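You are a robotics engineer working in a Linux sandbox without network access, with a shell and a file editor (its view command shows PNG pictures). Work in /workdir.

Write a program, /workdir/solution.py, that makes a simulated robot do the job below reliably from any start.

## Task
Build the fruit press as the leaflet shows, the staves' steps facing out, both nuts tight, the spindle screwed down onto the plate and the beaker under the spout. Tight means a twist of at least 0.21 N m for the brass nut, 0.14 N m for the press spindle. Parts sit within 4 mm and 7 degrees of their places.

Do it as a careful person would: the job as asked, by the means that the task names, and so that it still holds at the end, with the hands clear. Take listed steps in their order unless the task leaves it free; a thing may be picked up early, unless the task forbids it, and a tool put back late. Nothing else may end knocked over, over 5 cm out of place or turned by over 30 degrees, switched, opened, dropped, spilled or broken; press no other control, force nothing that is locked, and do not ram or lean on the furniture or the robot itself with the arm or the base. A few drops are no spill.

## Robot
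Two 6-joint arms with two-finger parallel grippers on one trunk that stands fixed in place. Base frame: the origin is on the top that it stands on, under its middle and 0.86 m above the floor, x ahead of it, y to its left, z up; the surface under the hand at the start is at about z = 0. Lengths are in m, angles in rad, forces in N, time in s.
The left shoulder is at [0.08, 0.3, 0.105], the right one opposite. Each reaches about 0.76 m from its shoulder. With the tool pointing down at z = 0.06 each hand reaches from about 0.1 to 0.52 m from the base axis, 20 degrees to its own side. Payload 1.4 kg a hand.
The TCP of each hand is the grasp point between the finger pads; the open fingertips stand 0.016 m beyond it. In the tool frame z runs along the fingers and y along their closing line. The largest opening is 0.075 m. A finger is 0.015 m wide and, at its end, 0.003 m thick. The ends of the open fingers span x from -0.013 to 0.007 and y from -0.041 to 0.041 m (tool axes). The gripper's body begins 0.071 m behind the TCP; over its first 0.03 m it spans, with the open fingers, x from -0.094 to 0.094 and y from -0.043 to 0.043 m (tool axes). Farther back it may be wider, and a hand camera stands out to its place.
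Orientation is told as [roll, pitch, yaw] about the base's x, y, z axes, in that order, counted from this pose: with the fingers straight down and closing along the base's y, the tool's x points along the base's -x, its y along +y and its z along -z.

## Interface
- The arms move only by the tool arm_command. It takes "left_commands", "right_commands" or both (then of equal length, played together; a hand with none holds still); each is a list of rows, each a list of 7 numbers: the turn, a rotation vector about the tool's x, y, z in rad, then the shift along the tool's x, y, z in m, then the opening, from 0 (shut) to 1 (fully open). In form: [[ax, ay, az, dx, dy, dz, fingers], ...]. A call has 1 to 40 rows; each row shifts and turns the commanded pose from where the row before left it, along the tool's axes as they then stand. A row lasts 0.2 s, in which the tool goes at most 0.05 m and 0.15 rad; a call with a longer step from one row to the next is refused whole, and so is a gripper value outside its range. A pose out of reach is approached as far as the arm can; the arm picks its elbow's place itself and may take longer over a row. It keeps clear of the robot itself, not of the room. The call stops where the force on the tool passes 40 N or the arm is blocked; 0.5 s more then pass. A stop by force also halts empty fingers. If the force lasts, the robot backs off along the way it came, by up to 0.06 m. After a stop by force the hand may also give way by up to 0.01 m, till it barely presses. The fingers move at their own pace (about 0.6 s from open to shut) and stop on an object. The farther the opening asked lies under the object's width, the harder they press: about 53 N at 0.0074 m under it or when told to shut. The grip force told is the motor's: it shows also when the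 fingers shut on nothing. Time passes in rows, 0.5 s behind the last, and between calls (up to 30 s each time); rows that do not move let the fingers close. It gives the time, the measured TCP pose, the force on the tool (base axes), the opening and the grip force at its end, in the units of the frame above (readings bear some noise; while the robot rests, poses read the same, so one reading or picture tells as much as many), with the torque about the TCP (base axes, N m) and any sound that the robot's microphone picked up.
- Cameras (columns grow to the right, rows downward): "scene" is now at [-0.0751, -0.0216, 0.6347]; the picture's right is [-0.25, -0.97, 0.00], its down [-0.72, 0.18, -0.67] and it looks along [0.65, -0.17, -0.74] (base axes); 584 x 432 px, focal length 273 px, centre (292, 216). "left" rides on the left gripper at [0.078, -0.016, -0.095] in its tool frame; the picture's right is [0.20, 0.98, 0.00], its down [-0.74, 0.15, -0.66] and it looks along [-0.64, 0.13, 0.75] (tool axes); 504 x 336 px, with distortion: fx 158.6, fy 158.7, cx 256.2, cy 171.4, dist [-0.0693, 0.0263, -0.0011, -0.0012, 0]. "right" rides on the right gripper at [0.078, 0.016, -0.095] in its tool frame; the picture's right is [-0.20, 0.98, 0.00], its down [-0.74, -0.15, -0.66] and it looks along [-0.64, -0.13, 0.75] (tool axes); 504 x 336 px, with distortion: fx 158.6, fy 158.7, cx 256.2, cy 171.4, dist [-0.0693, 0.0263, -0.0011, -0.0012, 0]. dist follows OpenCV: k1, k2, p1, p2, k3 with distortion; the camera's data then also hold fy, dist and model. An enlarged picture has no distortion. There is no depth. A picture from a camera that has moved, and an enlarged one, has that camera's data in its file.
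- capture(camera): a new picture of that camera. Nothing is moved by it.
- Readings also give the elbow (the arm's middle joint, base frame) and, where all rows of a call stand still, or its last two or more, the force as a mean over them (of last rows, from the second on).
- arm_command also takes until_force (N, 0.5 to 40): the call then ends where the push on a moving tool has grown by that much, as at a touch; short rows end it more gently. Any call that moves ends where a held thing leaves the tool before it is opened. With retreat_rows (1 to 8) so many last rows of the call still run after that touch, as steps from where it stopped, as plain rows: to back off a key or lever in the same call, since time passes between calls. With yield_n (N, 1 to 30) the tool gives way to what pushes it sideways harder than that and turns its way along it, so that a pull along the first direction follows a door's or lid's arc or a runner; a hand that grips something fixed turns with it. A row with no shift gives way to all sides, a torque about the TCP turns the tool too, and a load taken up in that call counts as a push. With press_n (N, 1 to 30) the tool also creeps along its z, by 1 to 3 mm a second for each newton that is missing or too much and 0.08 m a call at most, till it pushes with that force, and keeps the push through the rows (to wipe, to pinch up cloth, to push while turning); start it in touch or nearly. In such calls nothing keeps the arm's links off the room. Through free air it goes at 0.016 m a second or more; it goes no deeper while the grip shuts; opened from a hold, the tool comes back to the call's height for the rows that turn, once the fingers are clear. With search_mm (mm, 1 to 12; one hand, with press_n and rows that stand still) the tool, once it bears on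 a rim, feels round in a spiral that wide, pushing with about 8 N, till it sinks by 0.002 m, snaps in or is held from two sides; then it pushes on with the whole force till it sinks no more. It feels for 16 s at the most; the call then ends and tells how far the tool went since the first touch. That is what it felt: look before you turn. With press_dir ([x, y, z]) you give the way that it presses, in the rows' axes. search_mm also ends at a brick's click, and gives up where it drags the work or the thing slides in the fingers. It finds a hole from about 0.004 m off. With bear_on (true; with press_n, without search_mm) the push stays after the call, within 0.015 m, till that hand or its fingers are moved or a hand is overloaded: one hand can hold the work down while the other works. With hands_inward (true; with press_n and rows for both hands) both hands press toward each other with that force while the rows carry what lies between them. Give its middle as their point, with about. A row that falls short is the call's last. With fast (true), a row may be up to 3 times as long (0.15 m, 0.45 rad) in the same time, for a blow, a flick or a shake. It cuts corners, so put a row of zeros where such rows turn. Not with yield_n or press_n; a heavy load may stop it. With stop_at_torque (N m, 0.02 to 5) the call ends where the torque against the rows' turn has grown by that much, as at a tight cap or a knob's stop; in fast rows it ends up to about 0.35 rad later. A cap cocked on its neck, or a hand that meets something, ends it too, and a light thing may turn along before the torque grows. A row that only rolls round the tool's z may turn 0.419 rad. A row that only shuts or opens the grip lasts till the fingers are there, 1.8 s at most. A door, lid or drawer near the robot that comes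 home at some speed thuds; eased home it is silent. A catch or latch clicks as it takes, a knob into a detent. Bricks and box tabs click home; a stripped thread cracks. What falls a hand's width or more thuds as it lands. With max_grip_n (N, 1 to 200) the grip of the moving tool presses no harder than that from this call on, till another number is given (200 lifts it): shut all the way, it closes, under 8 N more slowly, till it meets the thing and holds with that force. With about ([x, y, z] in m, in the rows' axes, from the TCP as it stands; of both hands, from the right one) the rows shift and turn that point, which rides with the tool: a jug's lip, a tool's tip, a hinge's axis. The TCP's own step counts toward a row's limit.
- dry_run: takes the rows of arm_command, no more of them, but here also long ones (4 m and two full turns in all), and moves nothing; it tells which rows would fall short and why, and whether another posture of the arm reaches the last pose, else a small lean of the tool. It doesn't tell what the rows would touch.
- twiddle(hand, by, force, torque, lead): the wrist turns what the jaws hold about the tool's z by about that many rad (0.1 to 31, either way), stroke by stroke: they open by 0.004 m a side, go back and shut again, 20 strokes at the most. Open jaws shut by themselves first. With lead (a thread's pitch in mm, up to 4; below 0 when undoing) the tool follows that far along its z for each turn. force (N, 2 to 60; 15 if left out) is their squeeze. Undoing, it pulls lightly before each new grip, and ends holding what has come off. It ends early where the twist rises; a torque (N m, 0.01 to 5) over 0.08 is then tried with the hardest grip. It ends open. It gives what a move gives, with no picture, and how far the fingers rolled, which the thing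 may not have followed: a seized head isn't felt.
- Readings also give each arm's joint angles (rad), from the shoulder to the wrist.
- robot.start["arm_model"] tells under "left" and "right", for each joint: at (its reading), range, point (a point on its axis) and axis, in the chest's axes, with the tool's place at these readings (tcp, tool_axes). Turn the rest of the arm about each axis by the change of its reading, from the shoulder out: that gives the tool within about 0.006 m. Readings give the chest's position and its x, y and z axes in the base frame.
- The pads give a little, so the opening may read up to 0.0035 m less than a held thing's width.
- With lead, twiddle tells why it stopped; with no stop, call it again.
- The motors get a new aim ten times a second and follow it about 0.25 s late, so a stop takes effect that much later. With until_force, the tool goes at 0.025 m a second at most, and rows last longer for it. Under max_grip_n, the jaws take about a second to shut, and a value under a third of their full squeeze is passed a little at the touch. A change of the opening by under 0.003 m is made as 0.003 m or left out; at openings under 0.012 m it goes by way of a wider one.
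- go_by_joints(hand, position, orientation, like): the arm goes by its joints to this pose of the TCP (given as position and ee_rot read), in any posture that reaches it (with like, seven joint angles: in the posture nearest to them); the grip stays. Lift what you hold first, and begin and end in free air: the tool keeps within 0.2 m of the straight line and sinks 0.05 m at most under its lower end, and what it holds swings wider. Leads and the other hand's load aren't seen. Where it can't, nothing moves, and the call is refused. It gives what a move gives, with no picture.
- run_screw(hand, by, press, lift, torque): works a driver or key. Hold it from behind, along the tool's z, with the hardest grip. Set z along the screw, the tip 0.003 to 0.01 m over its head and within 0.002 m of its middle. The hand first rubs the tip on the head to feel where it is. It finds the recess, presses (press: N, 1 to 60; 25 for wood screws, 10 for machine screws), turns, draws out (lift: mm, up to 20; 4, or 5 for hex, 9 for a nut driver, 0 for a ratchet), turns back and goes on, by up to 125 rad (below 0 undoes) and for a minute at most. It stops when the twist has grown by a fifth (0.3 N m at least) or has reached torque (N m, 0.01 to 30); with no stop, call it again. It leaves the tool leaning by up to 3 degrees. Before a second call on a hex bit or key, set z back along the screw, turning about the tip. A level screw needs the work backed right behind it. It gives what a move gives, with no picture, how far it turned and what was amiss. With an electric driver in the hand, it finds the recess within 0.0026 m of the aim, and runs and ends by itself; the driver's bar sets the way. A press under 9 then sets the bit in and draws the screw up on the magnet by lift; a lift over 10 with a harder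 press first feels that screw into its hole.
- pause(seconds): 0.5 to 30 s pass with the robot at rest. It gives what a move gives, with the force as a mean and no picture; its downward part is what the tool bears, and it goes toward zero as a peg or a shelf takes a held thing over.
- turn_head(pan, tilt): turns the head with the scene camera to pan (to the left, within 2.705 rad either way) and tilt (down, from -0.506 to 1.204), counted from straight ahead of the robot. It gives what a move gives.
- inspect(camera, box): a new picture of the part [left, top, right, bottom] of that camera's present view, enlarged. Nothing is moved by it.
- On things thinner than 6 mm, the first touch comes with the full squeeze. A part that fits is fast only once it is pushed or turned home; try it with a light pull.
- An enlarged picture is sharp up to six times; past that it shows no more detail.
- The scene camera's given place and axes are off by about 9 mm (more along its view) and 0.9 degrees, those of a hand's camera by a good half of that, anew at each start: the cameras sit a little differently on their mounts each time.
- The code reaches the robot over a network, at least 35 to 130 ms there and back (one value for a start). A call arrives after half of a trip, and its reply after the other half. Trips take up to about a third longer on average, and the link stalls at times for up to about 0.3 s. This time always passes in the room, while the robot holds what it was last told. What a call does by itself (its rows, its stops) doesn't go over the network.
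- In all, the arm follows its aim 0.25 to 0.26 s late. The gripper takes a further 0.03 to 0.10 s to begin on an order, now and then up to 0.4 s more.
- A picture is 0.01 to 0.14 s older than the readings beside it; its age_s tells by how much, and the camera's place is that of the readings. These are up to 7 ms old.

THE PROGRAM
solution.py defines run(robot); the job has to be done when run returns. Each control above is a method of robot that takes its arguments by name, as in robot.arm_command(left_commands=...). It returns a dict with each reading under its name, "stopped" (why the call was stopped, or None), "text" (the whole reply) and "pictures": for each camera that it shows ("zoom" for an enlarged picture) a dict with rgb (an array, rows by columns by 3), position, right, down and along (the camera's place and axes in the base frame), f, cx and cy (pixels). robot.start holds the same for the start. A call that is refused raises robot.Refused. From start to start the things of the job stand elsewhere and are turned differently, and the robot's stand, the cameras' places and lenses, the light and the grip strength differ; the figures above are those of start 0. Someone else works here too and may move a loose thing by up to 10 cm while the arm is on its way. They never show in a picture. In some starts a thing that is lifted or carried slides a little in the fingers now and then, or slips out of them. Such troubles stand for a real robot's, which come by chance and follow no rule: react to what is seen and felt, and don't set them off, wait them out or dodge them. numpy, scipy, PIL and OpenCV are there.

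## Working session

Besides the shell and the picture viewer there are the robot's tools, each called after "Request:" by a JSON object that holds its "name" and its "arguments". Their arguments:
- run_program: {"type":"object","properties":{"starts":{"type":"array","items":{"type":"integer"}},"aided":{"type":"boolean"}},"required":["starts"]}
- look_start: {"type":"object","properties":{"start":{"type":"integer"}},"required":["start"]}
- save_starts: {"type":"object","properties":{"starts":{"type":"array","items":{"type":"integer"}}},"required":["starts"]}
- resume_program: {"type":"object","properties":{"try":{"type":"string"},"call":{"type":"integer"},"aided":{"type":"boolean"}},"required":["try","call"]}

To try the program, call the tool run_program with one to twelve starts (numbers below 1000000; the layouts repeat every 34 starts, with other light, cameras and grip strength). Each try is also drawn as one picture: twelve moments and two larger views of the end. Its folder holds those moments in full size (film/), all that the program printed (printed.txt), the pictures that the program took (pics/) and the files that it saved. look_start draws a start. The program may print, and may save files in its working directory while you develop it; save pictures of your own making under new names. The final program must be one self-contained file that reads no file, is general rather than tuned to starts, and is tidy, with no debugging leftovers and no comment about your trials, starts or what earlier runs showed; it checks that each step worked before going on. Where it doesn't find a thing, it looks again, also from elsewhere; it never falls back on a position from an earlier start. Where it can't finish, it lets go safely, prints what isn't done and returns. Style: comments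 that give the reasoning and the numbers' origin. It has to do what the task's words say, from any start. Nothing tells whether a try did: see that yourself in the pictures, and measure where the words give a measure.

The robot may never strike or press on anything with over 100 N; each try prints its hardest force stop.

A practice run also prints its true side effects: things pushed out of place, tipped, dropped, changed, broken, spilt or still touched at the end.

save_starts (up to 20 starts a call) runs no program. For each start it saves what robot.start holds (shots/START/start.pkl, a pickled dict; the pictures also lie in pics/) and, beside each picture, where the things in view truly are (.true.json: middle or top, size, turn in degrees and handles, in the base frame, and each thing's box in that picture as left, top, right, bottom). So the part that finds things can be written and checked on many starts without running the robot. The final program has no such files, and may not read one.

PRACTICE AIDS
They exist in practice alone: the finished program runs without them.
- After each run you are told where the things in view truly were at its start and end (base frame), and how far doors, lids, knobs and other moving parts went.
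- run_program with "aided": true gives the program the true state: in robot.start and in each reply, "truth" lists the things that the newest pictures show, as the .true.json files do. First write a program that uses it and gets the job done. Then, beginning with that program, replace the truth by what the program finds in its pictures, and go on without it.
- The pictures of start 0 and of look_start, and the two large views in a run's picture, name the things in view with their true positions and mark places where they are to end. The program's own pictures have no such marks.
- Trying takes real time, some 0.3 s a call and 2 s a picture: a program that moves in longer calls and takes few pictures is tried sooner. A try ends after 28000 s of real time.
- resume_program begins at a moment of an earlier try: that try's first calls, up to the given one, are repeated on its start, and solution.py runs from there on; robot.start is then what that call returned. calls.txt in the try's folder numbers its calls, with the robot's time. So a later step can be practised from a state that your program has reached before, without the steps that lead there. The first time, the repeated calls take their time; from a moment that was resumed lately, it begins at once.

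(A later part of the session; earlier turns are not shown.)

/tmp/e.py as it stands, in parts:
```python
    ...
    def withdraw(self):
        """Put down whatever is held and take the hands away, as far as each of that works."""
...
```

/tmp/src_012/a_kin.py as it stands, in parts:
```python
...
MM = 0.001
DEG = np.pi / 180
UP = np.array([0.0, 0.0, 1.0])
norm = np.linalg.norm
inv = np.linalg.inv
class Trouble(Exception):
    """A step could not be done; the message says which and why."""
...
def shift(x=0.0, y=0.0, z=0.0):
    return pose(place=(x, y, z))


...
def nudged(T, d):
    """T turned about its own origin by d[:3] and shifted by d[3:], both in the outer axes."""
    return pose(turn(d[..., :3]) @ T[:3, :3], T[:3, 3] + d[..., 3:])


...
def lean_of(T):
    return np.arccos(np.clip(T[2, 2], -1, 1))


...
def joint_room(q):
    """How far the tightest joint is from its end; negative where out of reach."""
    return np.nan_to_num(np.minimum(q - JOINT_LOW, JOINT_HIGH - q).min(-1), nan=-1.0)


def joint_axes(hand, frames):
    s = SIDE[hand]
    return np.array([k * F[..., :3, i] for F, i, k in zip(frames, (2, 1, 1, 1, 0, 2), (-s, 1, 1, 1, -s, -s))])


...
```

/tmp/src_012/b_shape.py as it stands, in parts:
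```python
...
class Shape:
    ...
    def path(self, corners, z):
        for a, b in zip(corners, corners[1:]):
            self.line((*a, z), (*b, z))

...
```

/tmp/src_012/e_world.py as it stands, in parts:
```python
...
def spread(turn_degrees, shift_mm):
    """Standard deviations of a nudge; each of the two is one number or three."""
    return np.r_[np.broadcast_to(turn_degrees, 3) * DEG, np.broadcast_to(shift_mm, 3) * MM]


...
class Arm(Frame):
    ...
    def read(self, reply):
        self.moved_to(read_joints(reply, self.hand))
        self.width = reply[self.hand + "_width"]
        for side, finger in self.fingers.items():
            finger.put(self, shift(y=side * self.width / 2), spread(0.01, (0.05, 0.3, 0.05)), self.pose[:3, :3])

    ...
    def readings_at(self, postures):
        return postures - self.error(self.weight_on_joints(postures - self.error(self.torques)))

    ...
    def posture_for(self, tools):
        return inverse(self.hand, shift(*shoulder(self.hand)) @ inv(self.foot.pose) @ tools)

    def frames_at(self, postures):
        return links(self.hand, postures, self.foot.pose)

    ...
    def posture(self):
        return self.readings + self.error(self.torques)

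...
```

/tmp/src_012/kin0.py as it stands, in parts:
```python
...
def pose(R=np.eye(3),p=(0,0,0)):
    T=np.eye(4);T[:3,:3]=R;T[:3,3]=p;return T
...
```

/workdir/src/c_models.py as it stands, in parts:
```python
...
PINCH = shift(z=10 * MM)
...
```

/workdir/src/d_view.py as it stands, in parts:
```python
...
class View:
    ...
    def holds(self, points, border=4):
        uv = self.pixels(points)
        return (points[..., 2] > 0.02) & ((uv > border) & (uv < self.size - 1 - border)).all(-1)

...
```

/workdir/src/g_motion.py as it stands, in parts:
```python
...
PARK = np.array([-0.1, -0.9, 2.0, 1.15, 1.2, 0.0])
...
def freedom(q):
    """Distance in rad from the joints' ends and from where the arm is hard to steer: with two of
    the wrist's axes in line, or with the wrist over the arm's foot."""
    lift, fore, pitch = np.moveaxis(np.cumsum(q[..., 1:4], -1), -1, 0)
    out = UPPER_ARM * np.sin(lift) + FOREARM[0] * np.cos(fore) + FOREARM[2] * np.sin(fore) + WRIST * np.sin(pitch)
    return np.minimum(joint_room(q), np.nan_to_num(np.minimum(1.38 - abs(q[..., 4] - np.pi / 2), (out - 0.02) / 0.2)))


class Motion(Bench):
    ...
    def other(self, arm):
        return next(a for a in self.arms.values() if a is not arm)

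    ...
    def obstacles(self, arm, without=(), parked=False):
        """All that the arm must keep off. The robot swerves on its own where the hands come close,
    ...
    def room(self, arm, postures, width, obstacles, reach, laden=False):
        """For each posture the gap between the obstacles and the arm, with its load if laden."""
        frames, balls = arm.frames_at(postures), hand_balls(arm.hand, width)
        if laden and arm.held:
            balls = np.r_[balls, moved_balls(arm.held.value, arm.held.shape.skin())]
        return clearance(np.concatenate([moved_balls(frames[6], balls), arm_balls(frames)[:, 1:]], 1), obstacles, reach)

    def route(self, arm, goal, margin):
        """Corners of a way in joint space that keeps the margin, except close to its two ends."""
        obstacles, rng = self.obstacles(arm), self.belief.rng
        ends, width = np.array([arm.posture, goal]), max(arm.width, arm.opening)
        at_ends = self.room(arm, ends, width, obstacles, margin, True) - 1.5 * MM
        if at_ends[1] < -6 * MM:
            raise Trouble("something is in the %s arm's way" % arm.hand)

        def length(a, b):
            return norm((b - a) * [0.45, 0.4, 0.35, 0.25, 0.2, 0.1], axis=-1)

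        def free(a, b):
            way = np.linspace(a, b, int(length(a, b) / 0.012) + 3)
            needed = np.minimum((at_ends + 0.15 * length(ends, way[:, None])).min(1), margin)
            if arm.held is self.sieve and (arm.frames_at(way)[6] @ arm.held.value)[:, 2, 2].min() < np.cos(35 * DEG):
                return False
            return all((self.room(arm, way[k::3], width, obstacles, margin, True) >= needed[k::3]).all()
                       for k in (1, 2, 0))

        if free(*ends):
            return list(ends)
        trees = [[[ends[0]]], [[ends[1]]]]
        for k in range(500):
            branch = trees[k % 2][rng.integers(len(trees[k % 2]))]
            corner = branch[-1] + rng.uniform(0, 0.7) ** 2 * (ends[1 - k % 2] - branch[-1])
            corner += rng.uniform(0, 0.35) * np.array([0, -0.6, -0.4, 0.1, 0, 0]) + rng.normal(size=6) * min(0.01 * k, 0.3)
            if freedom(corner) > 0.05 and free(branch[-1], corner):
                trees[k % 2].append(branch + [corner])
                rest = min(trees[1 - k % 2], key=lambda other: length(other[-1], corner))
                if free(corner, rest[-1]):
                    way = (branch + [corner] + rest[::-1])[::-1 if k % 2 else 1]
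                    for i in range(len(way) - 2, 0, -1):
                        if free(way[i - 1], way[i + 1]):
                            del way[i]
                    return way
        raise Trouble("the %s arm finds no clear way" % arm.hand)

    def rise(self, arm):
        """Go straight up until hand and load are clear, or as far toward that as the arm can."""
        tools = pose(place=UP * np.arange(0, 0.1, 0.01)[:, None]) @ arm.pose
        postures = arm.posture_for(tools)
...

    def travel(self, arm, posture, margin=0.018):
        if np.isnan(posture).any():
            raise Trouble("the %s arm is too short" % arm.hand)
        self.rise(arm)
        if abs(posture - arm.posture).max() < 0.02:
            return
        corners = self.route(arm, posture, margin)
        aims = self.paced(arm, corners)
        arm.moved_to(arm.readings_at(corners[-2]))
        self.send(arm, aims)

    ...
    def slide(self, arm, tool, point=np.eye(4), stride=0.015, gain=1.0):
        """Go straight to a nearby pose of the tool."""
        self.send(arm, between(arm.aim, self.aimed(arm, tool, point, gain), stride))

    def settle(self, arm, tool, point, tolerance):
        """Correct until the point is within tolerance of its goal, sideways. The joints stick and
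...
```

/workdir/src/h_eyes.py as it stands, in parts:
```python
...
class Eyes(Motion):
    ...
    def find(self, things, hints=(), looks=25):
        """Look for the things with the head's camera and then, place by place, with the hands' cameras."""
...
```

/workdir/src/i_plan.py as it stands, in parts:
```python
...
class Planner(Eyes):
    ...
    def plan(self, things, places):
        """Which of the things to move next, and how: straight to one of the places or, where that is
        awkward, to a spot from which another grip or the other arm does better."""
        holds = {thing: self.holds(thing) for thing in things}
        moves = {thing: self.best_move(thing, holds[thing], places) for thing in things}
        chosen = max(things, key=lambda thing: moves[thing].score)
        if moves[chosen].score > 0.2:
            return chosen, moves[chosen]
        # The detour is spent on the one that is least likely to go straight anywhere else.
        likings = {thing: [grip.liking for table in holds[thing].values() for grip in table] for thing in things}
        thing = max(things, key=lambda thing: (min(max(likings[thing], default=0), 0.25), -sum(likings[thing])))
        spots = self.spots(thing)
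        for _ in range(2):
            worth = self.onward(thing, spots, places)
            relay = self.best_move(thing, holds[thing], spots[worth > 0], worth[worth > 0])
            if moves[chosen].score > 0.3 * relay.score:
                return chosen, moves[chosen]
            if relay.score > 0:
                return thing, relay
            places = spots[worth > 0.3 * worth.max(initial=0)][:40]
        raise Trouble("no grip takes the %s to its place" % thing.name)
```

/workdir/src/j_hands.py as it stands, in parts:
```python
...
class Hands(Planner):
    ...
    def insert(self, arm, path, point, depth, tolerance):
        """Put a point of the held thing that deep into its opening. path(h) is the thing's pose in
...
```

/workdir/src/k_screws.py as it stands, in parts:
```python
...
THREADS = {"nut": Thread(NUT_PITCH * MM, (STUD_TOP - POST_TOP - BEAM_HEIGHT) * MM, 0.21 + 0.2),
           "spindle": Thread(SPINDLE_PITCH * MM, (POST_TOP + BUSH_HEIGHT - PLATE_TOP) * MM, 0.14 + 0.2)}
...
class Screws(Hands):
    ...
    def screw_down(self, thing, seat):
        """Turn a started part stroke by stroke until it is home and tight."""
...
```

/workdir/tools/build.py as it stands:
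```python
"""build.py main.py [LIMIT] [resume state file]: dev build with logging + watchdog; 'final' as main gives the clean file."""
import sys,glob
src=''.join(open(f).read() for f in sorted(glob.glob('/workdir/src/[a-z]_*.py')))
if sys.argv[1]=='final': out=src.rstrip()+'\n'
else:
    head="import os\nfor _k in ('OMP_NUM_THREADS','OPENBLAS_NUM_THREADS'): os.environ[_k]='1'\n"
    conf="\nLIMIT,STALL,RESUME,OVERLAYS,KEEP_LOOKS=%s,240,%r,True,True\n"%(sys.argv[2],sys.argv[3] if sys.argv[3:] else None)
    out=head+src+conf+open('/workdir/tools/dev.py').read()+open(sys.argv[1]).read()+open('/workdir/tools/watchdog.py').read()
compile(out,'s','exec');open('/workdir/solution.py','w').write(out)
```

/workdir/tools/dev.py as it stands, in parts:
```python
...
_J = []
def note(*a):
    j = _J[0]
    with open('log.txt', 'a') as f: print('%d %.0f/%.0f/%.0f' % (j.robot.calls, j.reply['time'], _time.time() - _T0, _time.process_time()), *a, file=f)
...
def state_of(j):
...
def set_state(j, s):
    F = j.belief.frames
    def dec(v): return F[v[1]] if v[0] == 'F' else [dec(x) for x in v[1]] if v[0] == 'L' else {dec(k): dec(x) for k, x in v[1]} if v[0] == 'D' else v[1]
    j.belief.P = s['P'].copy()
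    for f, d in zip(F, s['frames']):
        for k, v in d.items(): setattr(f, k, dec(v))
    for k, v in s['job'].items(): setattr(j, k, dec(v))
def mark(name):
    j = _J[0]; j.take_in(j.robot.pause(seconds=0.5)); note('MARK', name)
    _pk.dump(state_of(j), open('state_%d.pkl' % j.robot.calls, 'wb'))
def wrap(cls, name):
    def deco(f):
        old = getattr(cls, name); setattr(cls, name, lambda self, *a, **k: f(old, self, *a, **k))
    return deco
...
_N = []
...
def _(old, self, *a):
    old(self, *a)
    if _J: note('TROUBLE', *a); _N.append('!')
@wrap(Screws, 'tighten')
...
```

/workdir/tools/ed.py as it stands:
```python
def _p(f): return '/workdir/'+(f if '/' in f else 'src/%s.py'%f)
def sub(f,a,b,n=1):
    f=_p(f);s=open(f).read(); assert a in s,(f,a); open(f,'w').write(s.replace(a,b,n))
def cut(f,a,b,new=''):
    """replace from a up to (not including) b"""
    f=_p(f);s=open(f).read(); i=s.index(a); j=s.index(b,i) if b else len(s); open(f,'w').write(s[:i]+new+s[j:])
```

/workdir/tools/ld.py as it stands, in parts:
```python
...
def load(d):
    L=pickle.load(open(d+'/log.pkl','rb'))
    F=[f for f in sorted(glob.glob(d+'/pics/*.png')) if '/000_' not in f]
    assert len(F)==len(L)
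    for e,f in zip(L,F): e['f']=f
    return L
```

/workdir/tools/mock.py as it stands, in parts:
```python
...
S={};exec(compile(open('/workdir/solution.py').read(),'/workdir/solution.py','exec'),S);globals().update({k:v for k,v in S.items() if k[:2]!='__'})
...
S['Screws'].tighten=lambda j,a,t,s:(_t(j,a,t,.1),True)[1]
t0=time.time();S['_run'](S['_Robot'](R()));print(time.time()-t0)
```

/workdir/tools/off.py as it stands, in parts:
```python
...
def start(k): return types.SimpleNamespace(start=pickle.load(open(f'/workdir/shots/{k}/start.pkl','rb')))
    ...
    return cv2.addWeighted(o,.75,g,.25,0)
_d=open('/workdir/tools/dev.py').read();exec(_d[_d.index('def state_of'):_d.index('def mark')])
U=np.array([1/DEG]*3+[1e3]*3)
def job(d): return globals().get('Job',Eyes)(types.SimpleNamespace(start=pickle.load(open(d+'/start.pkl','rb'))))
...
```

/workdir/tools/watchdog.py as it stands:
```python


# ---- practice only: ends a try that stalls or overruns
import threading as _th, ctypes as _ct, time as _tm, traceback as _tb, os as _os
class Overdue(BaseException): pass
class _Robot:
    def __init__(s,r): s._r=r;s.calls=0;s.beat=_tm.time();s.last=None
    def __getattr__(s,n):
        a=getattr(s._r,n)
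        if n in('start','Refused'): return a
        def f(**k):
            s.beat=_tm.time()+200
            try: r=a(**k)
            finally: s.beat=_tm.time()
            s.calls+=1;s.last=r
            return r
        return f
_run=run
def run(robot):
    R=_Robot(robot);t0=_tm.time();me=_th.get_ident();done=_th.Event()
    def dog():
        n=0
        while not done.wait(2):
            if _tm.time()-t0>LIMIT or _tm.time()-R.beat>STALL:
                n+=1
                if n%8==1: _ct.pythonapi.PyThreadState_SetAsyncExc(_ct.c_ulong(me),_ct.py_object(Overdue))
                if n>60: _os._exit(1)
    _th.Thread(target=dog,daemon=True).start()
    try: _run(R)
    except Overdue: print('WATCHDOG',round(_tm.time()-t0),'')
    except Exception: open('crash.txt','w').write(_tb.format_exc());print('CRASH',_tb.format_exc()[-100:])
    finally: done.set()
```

```bash
cd /workdir && grep "PLAN\|TROUB\|SEAT\|SEARCH\|JOINT" /tmp/mock/log.txt | cut -c1-130 | sed -n '1,22p'; sed -n '/^def between/,/^def freedom/p' src/g_motion.py | head -3; grep -n "sits" tools/mock.py
```

```text
16 8/14/14 SEARCH sieve 12 0.60 [332.1 -67.8  14.5] lean 1
16 8/19/19 SEARCH plate 12 0.74 [188.9 -48.4   9.6] lean 0
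16 8/25/25 SEARCH beaker 12 0.73 [240.3 317.2  11.8] lean 0
57 74/27/27 SEARCH sieve 2 0.41 [335.8 -68.3  11.9] lean 0
60 76/28/28 SEARCH plate 2 0.43 [189.  -48.1   9.7] lean 0
64 83/29/29 SEARCH beaker 2 0.20 [240.4 317.1  11.7] lean 0
77 86/46/46 SEARCH spindle 12 0.72 [ 335.6 -139.1   13.1] lean 76
77 86/54/53 SEARCH nut 12 0.56 [ 169.  -158.2   11.4] lean 4
77 86/61/60 SEARCH nut 12 0.45 [ 120.5 -144.5   -0.1] lean 3
80 90/62/61 SEARCH spindle 2 0.30 [ 335.7 -139.    13.1] lean 76
83 91/63/63 SEARCH nut 2 0.29 [ 169.1 -158.3   11.4] lean 4
86 93/64/64 SEARCH nut 2 0.15 [ 120.5 -144.5   -0.1] lean 3
89 93/66/65 PLAN stave 9 left score 0.24 spot [ 201. -114.   12.] w 24 tilt 40 [ 2.  0. 72.]
101 105/66/66 PLAN stave 9 left score 0.09 spot [240.9  68.1  18. ] w 23 tilt 40 [ 2.   0.  72.5]
121 123/68/67 PLAN stave 5 left score 0.64 spot [253.6 -64.4  12. ] w 9 tilt 35 [ 3.  0. 73.]
121 123/69/69 TROUBLE the left arm finds no clear way
123 124/70/70 PLAN stave 5 left score 0.29 spot [156.7   4.4   0. ] w 24 tilt 30 [ 2.  0. 72.]
123 124/73/72 TROUBLE the left arm finds no clear way
125 125/73/73 PLAN stave 5 left score 0.18 spot [145.6  24.5   0. ] w 24 tilt 20 [ 2.  0. 72.]
136 135/74/74 PLAN stave 5 left score 0.20 spot [208.9 -79.9  12. ] w 23 tilt 20 [ 2.   0.  72.5]
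159 157/76/75 PLAN stave 5 right score 0.85 home w 9 tilt 35 [ 3.  0. 73.]
159 157/78/77 TROUBLE the left arm finds no clear way
def between(A, B, stride=0.048):
    """Poses on the straight way from A to B, as many as the limits on a row ask for."""
    d = gap(A, B)
43:S['Job'].sits=lambda j,t,seat:t.found and norm((inv(j.stand.pose@seat)@t.pose)[:3,3])<.035
```

```bash
cd /workdir && grep PLAN runs/011_start1/log.txt | head -5 | cut -c1-110; grep "PLAN\|TROUB\|SEAT\|JOINT" /tmp/mock/log.txt | cut -c1-110 | sed -n '11,16p'; cat > /tmp/t.py <<'E'
import sys;sys.path.insert(0,'/workdir/tools')
from off import *
d='/tmp/mock';j=job(d);set_state(j,pickle.load(open(glob.glob(d+'/state_*')[0],'rb')))
for a in j.arms.values():
    print(a.hand,a.posture,a.value[:6]/DEG)
    O=j.obstacles(a,parked=True)
    print([round(j.room(a,PARK[None],.05,[o],.05)[0]*1e3) for o in O])
E
python /tmp/t.py; cat tools/t15.py
```

```text
68 89/107/11 PLAN stave 9 left score 0.39 spot [223.  52.  16.] w 24 tilt 30 [ 2.  0. 72.]
78 100/123/12 PLAN stave 9 left score 0.85 spot [143.6 130.2   0. ] w 23 tilt 30 [ 3.1  0.1 71.7]
93 116/147/13 PLAN stave 9 right score 0.89 home w 9 tilt 35 [ 3.  0. 73.]
114 138/170/14 PLAN stave 9 right score 0.98 home w 8 tilt 35 [ 3.1  1.  71.7]
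144 160/207/15 PLAN stave 6 left score 0.42 home w 9 tilt 50 [ 3.  0. 73.]
162 157/80/79 PLAN stave 5 right score 0.17 home w 9 tilt 35 [ 3.  0. 73.]
162 157/81/80 TROUBLE the left arm finds no clear way
165 157/83/82 PLAN stave 8 left score 0.30 spot [152.7  14.    0. ] w 24 tilt 40 [ 2.  0. 72.]
165 157/85/84 TROUBLE the left arm finds no clear way
168 157/86/85 PLAN stave 8 left score 0.29 spot [264.6 -47.9  12. ] w 9 tilt 40 [ 3.  0. 73.]
168 157/88/87 TROUBLE the left arm finds no clear way
left [-0.1 -0.9  2.   1.1  1.2  0. ] [0. 0. 0. 0. 0. 0.]
[50, 50, 50, 50, 50, 50, 50, 50, 50, 50, 50, 50, 50, 50, 50, 50, 50, 50, 50, 50, 50, 50, 50, 50]
right [ 1.3 -0.5  2.2  1.3  1.5 -1.5] [0. 0. 0. 0. 0. 0.]
[50, 50, 50, 50, 50, 50, 50, 50, 50, 50, 50, 50, 50, 50, 50, 50, 50, 50, 50, 50, 50, 50, 50, 50]
from t14 import *
for k in KS:
    j=setup(k);o=''
    for i,s in enumerate(j.staves): s.put(j.stand,slot_pose(i),spread(0,0))
    for t,seat,way in ((j.hoop,HOOP_SEAT,[shift(z=.036)]),(j.sieve,SIEVE_SEAT,[shift(z=.082)]),(j.plate,PLATE_SEAT,[shift(z=.037)]),(j.beam,BEAM_SEAT,[shift(z=.046)]),(j.beaker,BEAKER_SEAT,[shift(-0.04, 0, 0.025), shift(-0.04)])):
        try: _,m=j.plan([t],j.stand.pose@seat@np.array([way+[np.eye(4)]]));o+=' | %s %s %.2f %s w%d t%d'%(t.name[:3],m.arm.hand[0],m.score,'' if m.home else 'RELAY',m.grip.width*1e3,round(np.arccos(-m.grip.tool[2,2])/DEG))
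        except Trouble as e: o+=' | '+str(e)
        t.put(j.stand,seat,spread(0,0))
    print(k,o)
```

```bash
cd /workdir && python - <<'E'
exec(open('tools/ed.py').read())
sub('tools/dev.py',"note('TROUBLE', *a); _N.append('!')","note('TROUBLE', *a); _N.append('!'); _pk.dump(state_of(_J[0]), open('trouble_%d.pkl' % _J[0].robot.calls, 'wb'))")
E
python tools/build.py exp/full.py 7500 && OMP_NUM_THREADS=1 timeout 570 python tools/mock.py 1 2>&1 | tail -2 | cut -c1-100; cp -r /tmp/mock /tmp/mock1; cat > /tmp/t.py <<'E'
import sys;sys.path.insert(0,'/workdir/tools')
from off import *
d='/tmp/mock1';j=job(d)
for n in (121,159):
    set_state(j,pickle.load(open(d+'/trouble_%d.pkl'%n,'rb')));a=j.arms['left']
    print(a.posture.round(2).tolist(),j.arms['right'].posture,a.pose[:3,3]*1e3,a.width,a.opening)
    O=j.obstacles(a);names=[t.name for t in j.fixed+j.parts if t.found and t is not a.held]+['sur','trunk','arm']
    for s in np.linspace(0,1,11):
        q=a.posture+(PARK-a.posture)*s;print('%.1f'%s,[(m,round(r*1e3)) for m,o in zip(names,O) for r in [j.room(a,q[None],max(a.width,a.opening),[o],.03,True)[0]] if r<.025],end=' ')
    print()
E
python /tmp/t.py
```

```text
Gave up: the stave does not come to sit in its place. Not done: staves, hoop, sieve, plate, beam, nu
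93.55650806427002
[1.17, 0.12, 1.92, 1.17, 2.25, 1.67] [-0.1 -0.9  2.   1.1  1.2  0. ] [237.   65.9  82.3] 0.03879999997499999 0.0237
0.0 [('stave', 7)] 0.1 [('stand', 17), ('stave', 12)] 0.2 [('stand', 21)] 0.3 [] 0.4 [] 0.5 [] 0.6 [] 0.7 [] 0.8 [] 0.9 [] 1.0 [] 
[1.15, 0.52, 1.35, 1.22, 1.21, -1.39] [-0.1 -0.9  2.   1.1  1.2  0. ] [210.2 -79.3  78.2] 0.03879999997499999 0.0388
0.0 [('stand', 17), ('stave', 7), ('plate', 18), ('arm', 7)] 0.1 [('stand', 6)] 0.2 [('stand', 9)] 0.3 [('stand', 7)] 0.4 [] 0.5 [] 0.6 [] 0.7 [] 0.8 [] 0.9 [] 1.0 [] 
```

```bash
cd /workdir && python - <<'E'
exec(open('tools/ed.py').read())
cut('g_motion','    def route(','    def travel(','''    def route(self, arm, goal, margin):
        """Corners of a way in joint space that keeps the margin, except close to its two ends.
        The longer the search for one lasts, the less of the margin it asks for."""
        obstacles, rng, strictness = self.obstacles(arm), self.belief.rng, 1.0
        ends = np.array([arm.posture, goal])
        at_ends = self.room(arm, ends, arm.opening, obstacles, margin, True) - 1.5 * MM
        if at_ends[1] < -6 * MM:
            raise Trouble("something is in the %s arm's way" % arm.hand)

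        def length(a, b):
            return norm((b - a) * [0.45, 0.4, 0.35, 0.25, 0.2, 0.1], axis=-1)

        def free(a, b):
            way = np.linspace(a, b, int(length(a, b) / 0.012) + 3)
            needed = np.minimum((at_ends + 0.15 * strictness * length(ends, way[:, None])).min(1), strictness * margin)
            if arm.held is self.sieve and (arm.frames_at(way)[6] @ arm.held.value)[:, 2, 2].min() < np.cos(35 * DEG):
                return False
            return all((self.room(arm, way[k::3], arm.opening, obstacles, margin, True) >= needed[k::3]).all()
                       for k in (1, 2, 0))

        if free(*ends):
            return list(ends)
        trees = [[[ends[0]]], [[ends[1]]]]
        for k in range(900):
            strictness = np.interp(k, (200, 700), (1, 0.3))
            branch = trees[k % 2][rng.integers(len(trees[k % 2]))]
            corner = branch[-1] + rng.uniform(0, 0.7) ** 2 * (ends[1 - k % 2] - branch[-1])
            corner += rng.uniform(0, 0.35) * np.array([0, -0.6, -0.4, 0.1, 0, 0]) + rng.normal(size=6) * min(0.01 * k, 0.3)
            if k % 6 > 3:
                tool = arm.frames_at(branch[-1])[6] @ shift(z=-rng.uniform(0, 0.03))
                corner = arm.posture_for(shift(z=rng.uniform(0, 0.06)) @ nudged(tool, rng.normal(size=6) * spread(4, 4)))
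            if freedom(corner) > 0.05 and free(branch[-1], corner):
                trees[k % 2].append(branch + [corner])
                rest = min(trees[1 - k % 2], key=lambda other: length(other[-1], corner))
                if free(corner, rest[-1]):
                    way = (branch + [corner] + rest[::-1])[::-1 if k % 2 else 1]
                    for i in range(len(way) - 2, 0, -1):
                        if free(way[i - 1], way[i + 1]):
                            del way[i]
                    return way
        raise Trouble("the %s arm finds no clear way" % arm.hand)

    def rise(self, arm):
        """Go straight up until hand and load are clear and nothing is left between empty fingers.
        Where the wrist does not allow that, tip the hand or back away as well."""
        obstacles, best = self.obstacles(arm), (-1.0, None)
        pitch = joint_axes(arm.hand, arm.frames)[3]
        for tip, back in ((0, 0), (-3, 0), (0, 1), (-3, 1), (3, 0)):
            way = np.arange(0, 0.11, 0.01)[:, None] * np.r_[tip * pitch, UP - back * arm.pose[:3, 2]]
            tools = nudged(arm.pose, way)
            postures = arm.posture_for(tools)
            free = joint_room(arm.readings_at(postures))
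            postures = postures[np.minimum.accumulate(free) >= min(0.01, free[0])]
            room = np.min([self.room(arm, postures, share * arm.width, obstacles, 7 * MM, True)
                           for share in ((1,) if arm.held else (1, 0.5, 0))], 0)
            if room.max() > best[0]:
                best = room.max(), tools[room.argmax()] if room.argmax() else None
            if best[0] > 4 * MM:
                break
        if best[1] is not None:
            self.slide(arm, best[1])

''')
E
sed -n '132,160p' src/a_kin.py; python tools/build.py exp/full.py 7500 && OMP_NUM_THREADS=1 timeout 570 python tools/mock.py 1 2>&1 | tail -12 | cut -c1-300;  grep "TROUB\|STROKE" /tmp/mock/log.txt | cut -c1-110 | head -20
```

```text
def inverse(hand, T):
    """The elbow-up posture for each tool pose, NaN where the arm is too short."""
    s, R = SIDE[hand], T[..., :3, :3]
    x, y, z = np.moveaxis(T[..., :3, 3] - R @ TOOL - shoulder(hand), -1, 0)
    heading = np.arctan2(y, x)
    M = rot_z(-heading)[..., :3, :3] @ R
    pitch = (np.arctan2(M[..., 0, 2], M[..., 2, 2]) + 1) % (2 * np.pi) - 1
    r, z = np.hypot(x, y) - 0.02 - WRIST * np.sin(pitch), z - WRIST * np.cos(pitch)
    a, b = UPPER_ARM, norm(FOREARM)
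    cosine = (r * r + z * z - a * a - b * b) / (2 * a * b)
    bend = np.arccos(np.where(abs(cosine) < 1, cosine, np.nan))
    lift = np.arctan2(r, z) - np.arctan2(b * np.sin(bend), a + b * np.cos(bend))
    elbow = bend + np.arctan2(-FOREARM[0], FOREARM[2])
    return np.stack([-s * heading, lift, elbow, pitch - lift - elbow,
                     np.pi / 2 + s * np.arcsin(np.clip(M[..., 1, 2], -1, 1)),
                     -s * np.arctan2(M[..., 1, 0], M[..., 1, 1])], -1)


def joint_room(q):
    """How far the tightest joint is from its end; negative where out of reach."""
    return np.nan_to_num(np.minimum(q - JOINT_LOW, JOINT_HIGH - q).min(-1), nan=-1.0)


def joint_axes(hand, frames):
    s = SIDE[hand]
    return np.array([k * F[..., :3, i] for F, i, k in zip(frames, (2, 1, 1, 1, 0, 2), (-s, 1, 1, 1, -s, -s))])


def arm_jacobian(hand, frames):
1 mat 0.68 0.81 0.75 0.76 0.80 0.73 0.73 0.72 0.69 hoop 0.78 stand 0.83 mat 0.64 0.79 0.67 beam 0.71 [ 0.5 -0.1 -0.1  0.6 -0.3 -1.4] t 0.6 1.9
   
D3 D3 D3 3 3 3 3 D3 DD3 D3 ho3 si3 pl3 be5 Gave up: no grip takes the nut to its place. Not done: nuts, spindle, beaker, last look.
196.97043347358704
967 730/139/138 TROUBLE the nut does not catch its thread
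1086 803/146/144 TROUBLE the nut does not catch its thread
1233 909/155/154 TROUBLE the nut does not catch its thread
1352 982/161/160 TROUBLE the nut does not catch its thread
1370 1002/172/170 TROUBLE no grip takes the nut to its place
1371 1002/182/180 TROUBLE no grip takes the nut to its place
1372 1002/191/189 TROUBLE no grip takes the nut to its place
1373 1002/200/198 TROUBLE no grip takes the nut to its place
```

```bash
cd /workdir && python - <<'E'
exec(open('tools/ed.py').read())
cut('g_motion','            room = np.min([self.room','            if room.max() > best','''            rooms = np.array([self.room(arm, postures, share * arm.width, obstacles, 7 * MM, True)
                              for share in ((1,) if arm.held else (1, 0.5, 0))])
            if tip or back:
                rooms = rooms[:, np.minimum.accumulate(rooms[0]) >= min(rooms[0, 0], MM)]
            room = rooms.min(0)
''')
sub('tools/mock.py',"t0=time.time();S['_run']","""_s=S['Screws'].start_thread
def st(j,a,g):
    try: _s(j,a,g)
    except Trouble as e: assert 'catch' in str(e),e
    j.settle(a,j.stand.pose@shift(z=THREADS[a.held.name].length-.003)@g@inv(a.held.value),PINCH,.001)
S['Screws'].start_thread=st
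t0=time.time();S['_run']""")
E
cat > /tmp/t.py <<'E'
import sys;sys.path.insert(0,'/workdir/tools')
from off import *
d='/tmp/mock';j=job(d);set_state(j,pickle.load(open(d+'/trouble_1370.pkl','rb')))
for n in j.nuts: print(n.found,n.parent and n.parent.hand,n.pose[:3,3]*1e3,lean_of(n.pose)/DEG,{a.hand:len(g) for a,g in j.holds(n).items()})
E
python /tmp/t.py; grep "PLAN nut" /tmp/mock/log.txt | cut -c1-110
```

```text
True None [ 370.8 -163.6  -14. ] 0.06092602535614848 {'left': 0, 'right': 0}
True None [355.3 366.8 -14. ] 0.06255741400408614 {'left': 0, 'right': 0}
838 640/133/132 PLAN nut 16 right score 0.51 home w 28 tilt 45 [ 0.  0. 12.]
848 654/133/132 PLAN nut 16 right score 0.86 home w 27 tilt 45 [-0.1  0.  12.5]
967 730/139/138 PLAN nut 16 right score 0.78 home w 27 tilt 45 [-0.1  0.  12.5]
1086 803/148/146 PLAN nut 16 right score 0.77 spot [ 370.8 -163.6   12. ] w 27 tilt 45 [-0.1  0.  12.5]
1104 820/149/147 PLAN nut 17 left score 0.50 home w 28 tilt 45 [ 0.  0. 12.]
1114 833/149/147 PLAN nut 17 left score 0.84 home w 27 tilt 45 [ 0.1  0.2 12.6]
1233 909/155/154 PLAN nut 17 left score 0.69 home w 27 tilt 45 [ 0.1  0.2 12.6]
1352 982/164/162 PLAN nut 17 left score 0.57 spot [355.3 366.8  12. ] w 27 tilt 45 [ 0.1  0.2 12.6]
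```

```bash
cd /workdir && python - <<'E'
exec(open('tools/ed.py').read())
sub('i_plan','''        raise Trouble("no grip takes''','''        if not thing.parent:
            self.find([thing], [thing.pose])
        raise Trouble("no grip takes''')
E
cat > exp/full.py <<'E'

def which(robot):
    import glob
    for f in glob.glob('/workdir/shots/*/start.pkl'):
        if np.allclose(_pk.load(open(f, 'rb'))['pictures']['scene']['position'], robot.start['pictures']['scene']['position']): return int(f.split('/')[-2])
for _n in 'fit_staves fit_hoop fit_nuts fit_spindle'.split():
    @wrap(Job, _n)
    def _(old, self):
        try: old(self)
        except Trouble as e: print('FAIL', e); self.withdraw()
_full = run
def run(robot):
    _full(robot); j = _J[0]; mark('end')
    if which(robot) in (3, 12, 14):
        for t in j.tight[::2]:
            THREADS[t.name] = THREADS[t.name]._replace(twist={3: .8, 12: 1.2, 14: 1.6}[which(robot)])
            try: j.screw_down(t, j.seats[t])
            except Trouble as e: print(e)
E
python tools/build.py exp/full.py 5400 && OMP_NUM_THREADS=1 timeout 570 python tools/mock.py 1 2>&1 | tail -12 | cut -c1-300;  grep "TROUB\|STROKE" /tmp/mock/log.txt | cut -c1-110 | head -20
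```

```text
1 mat 0.68 0.81 0.75 0.76 0.80 0.73 0.73 0.72 0.69 hoop 0.78 stand 0.83 mat 0.64 0.79 0.67 beam 0.71 [ 0.5 -0.1 -0.1  0.6 -0.3 -1.4] t 0.6 2.0
   
D3 D3 D3 3 3 3 3 D3 DD3 D3 ho3 si3 pl3 be5 nu!26 T6.9:-0.01 nu!26 T6.9:0.03 sp!26 T6.9:0.03 be2 The press is built.
169.19904255867004
967 730/143/143 TROUBLE the nut does not catch its thread
978 733/144/144 STROKE right 119.99999999999999 54.99999999999999
1233 1116/156/155 TROUBLE the nut does not catch its thread
1243 1120/157/156 STROKE left 119.99999999999999 54.99999999999999
1481 1503/164/164 TROUBLE the spindle does not catch its thread
1489 1507/164/164 STROKE left 100.0 59.99999999999999
```

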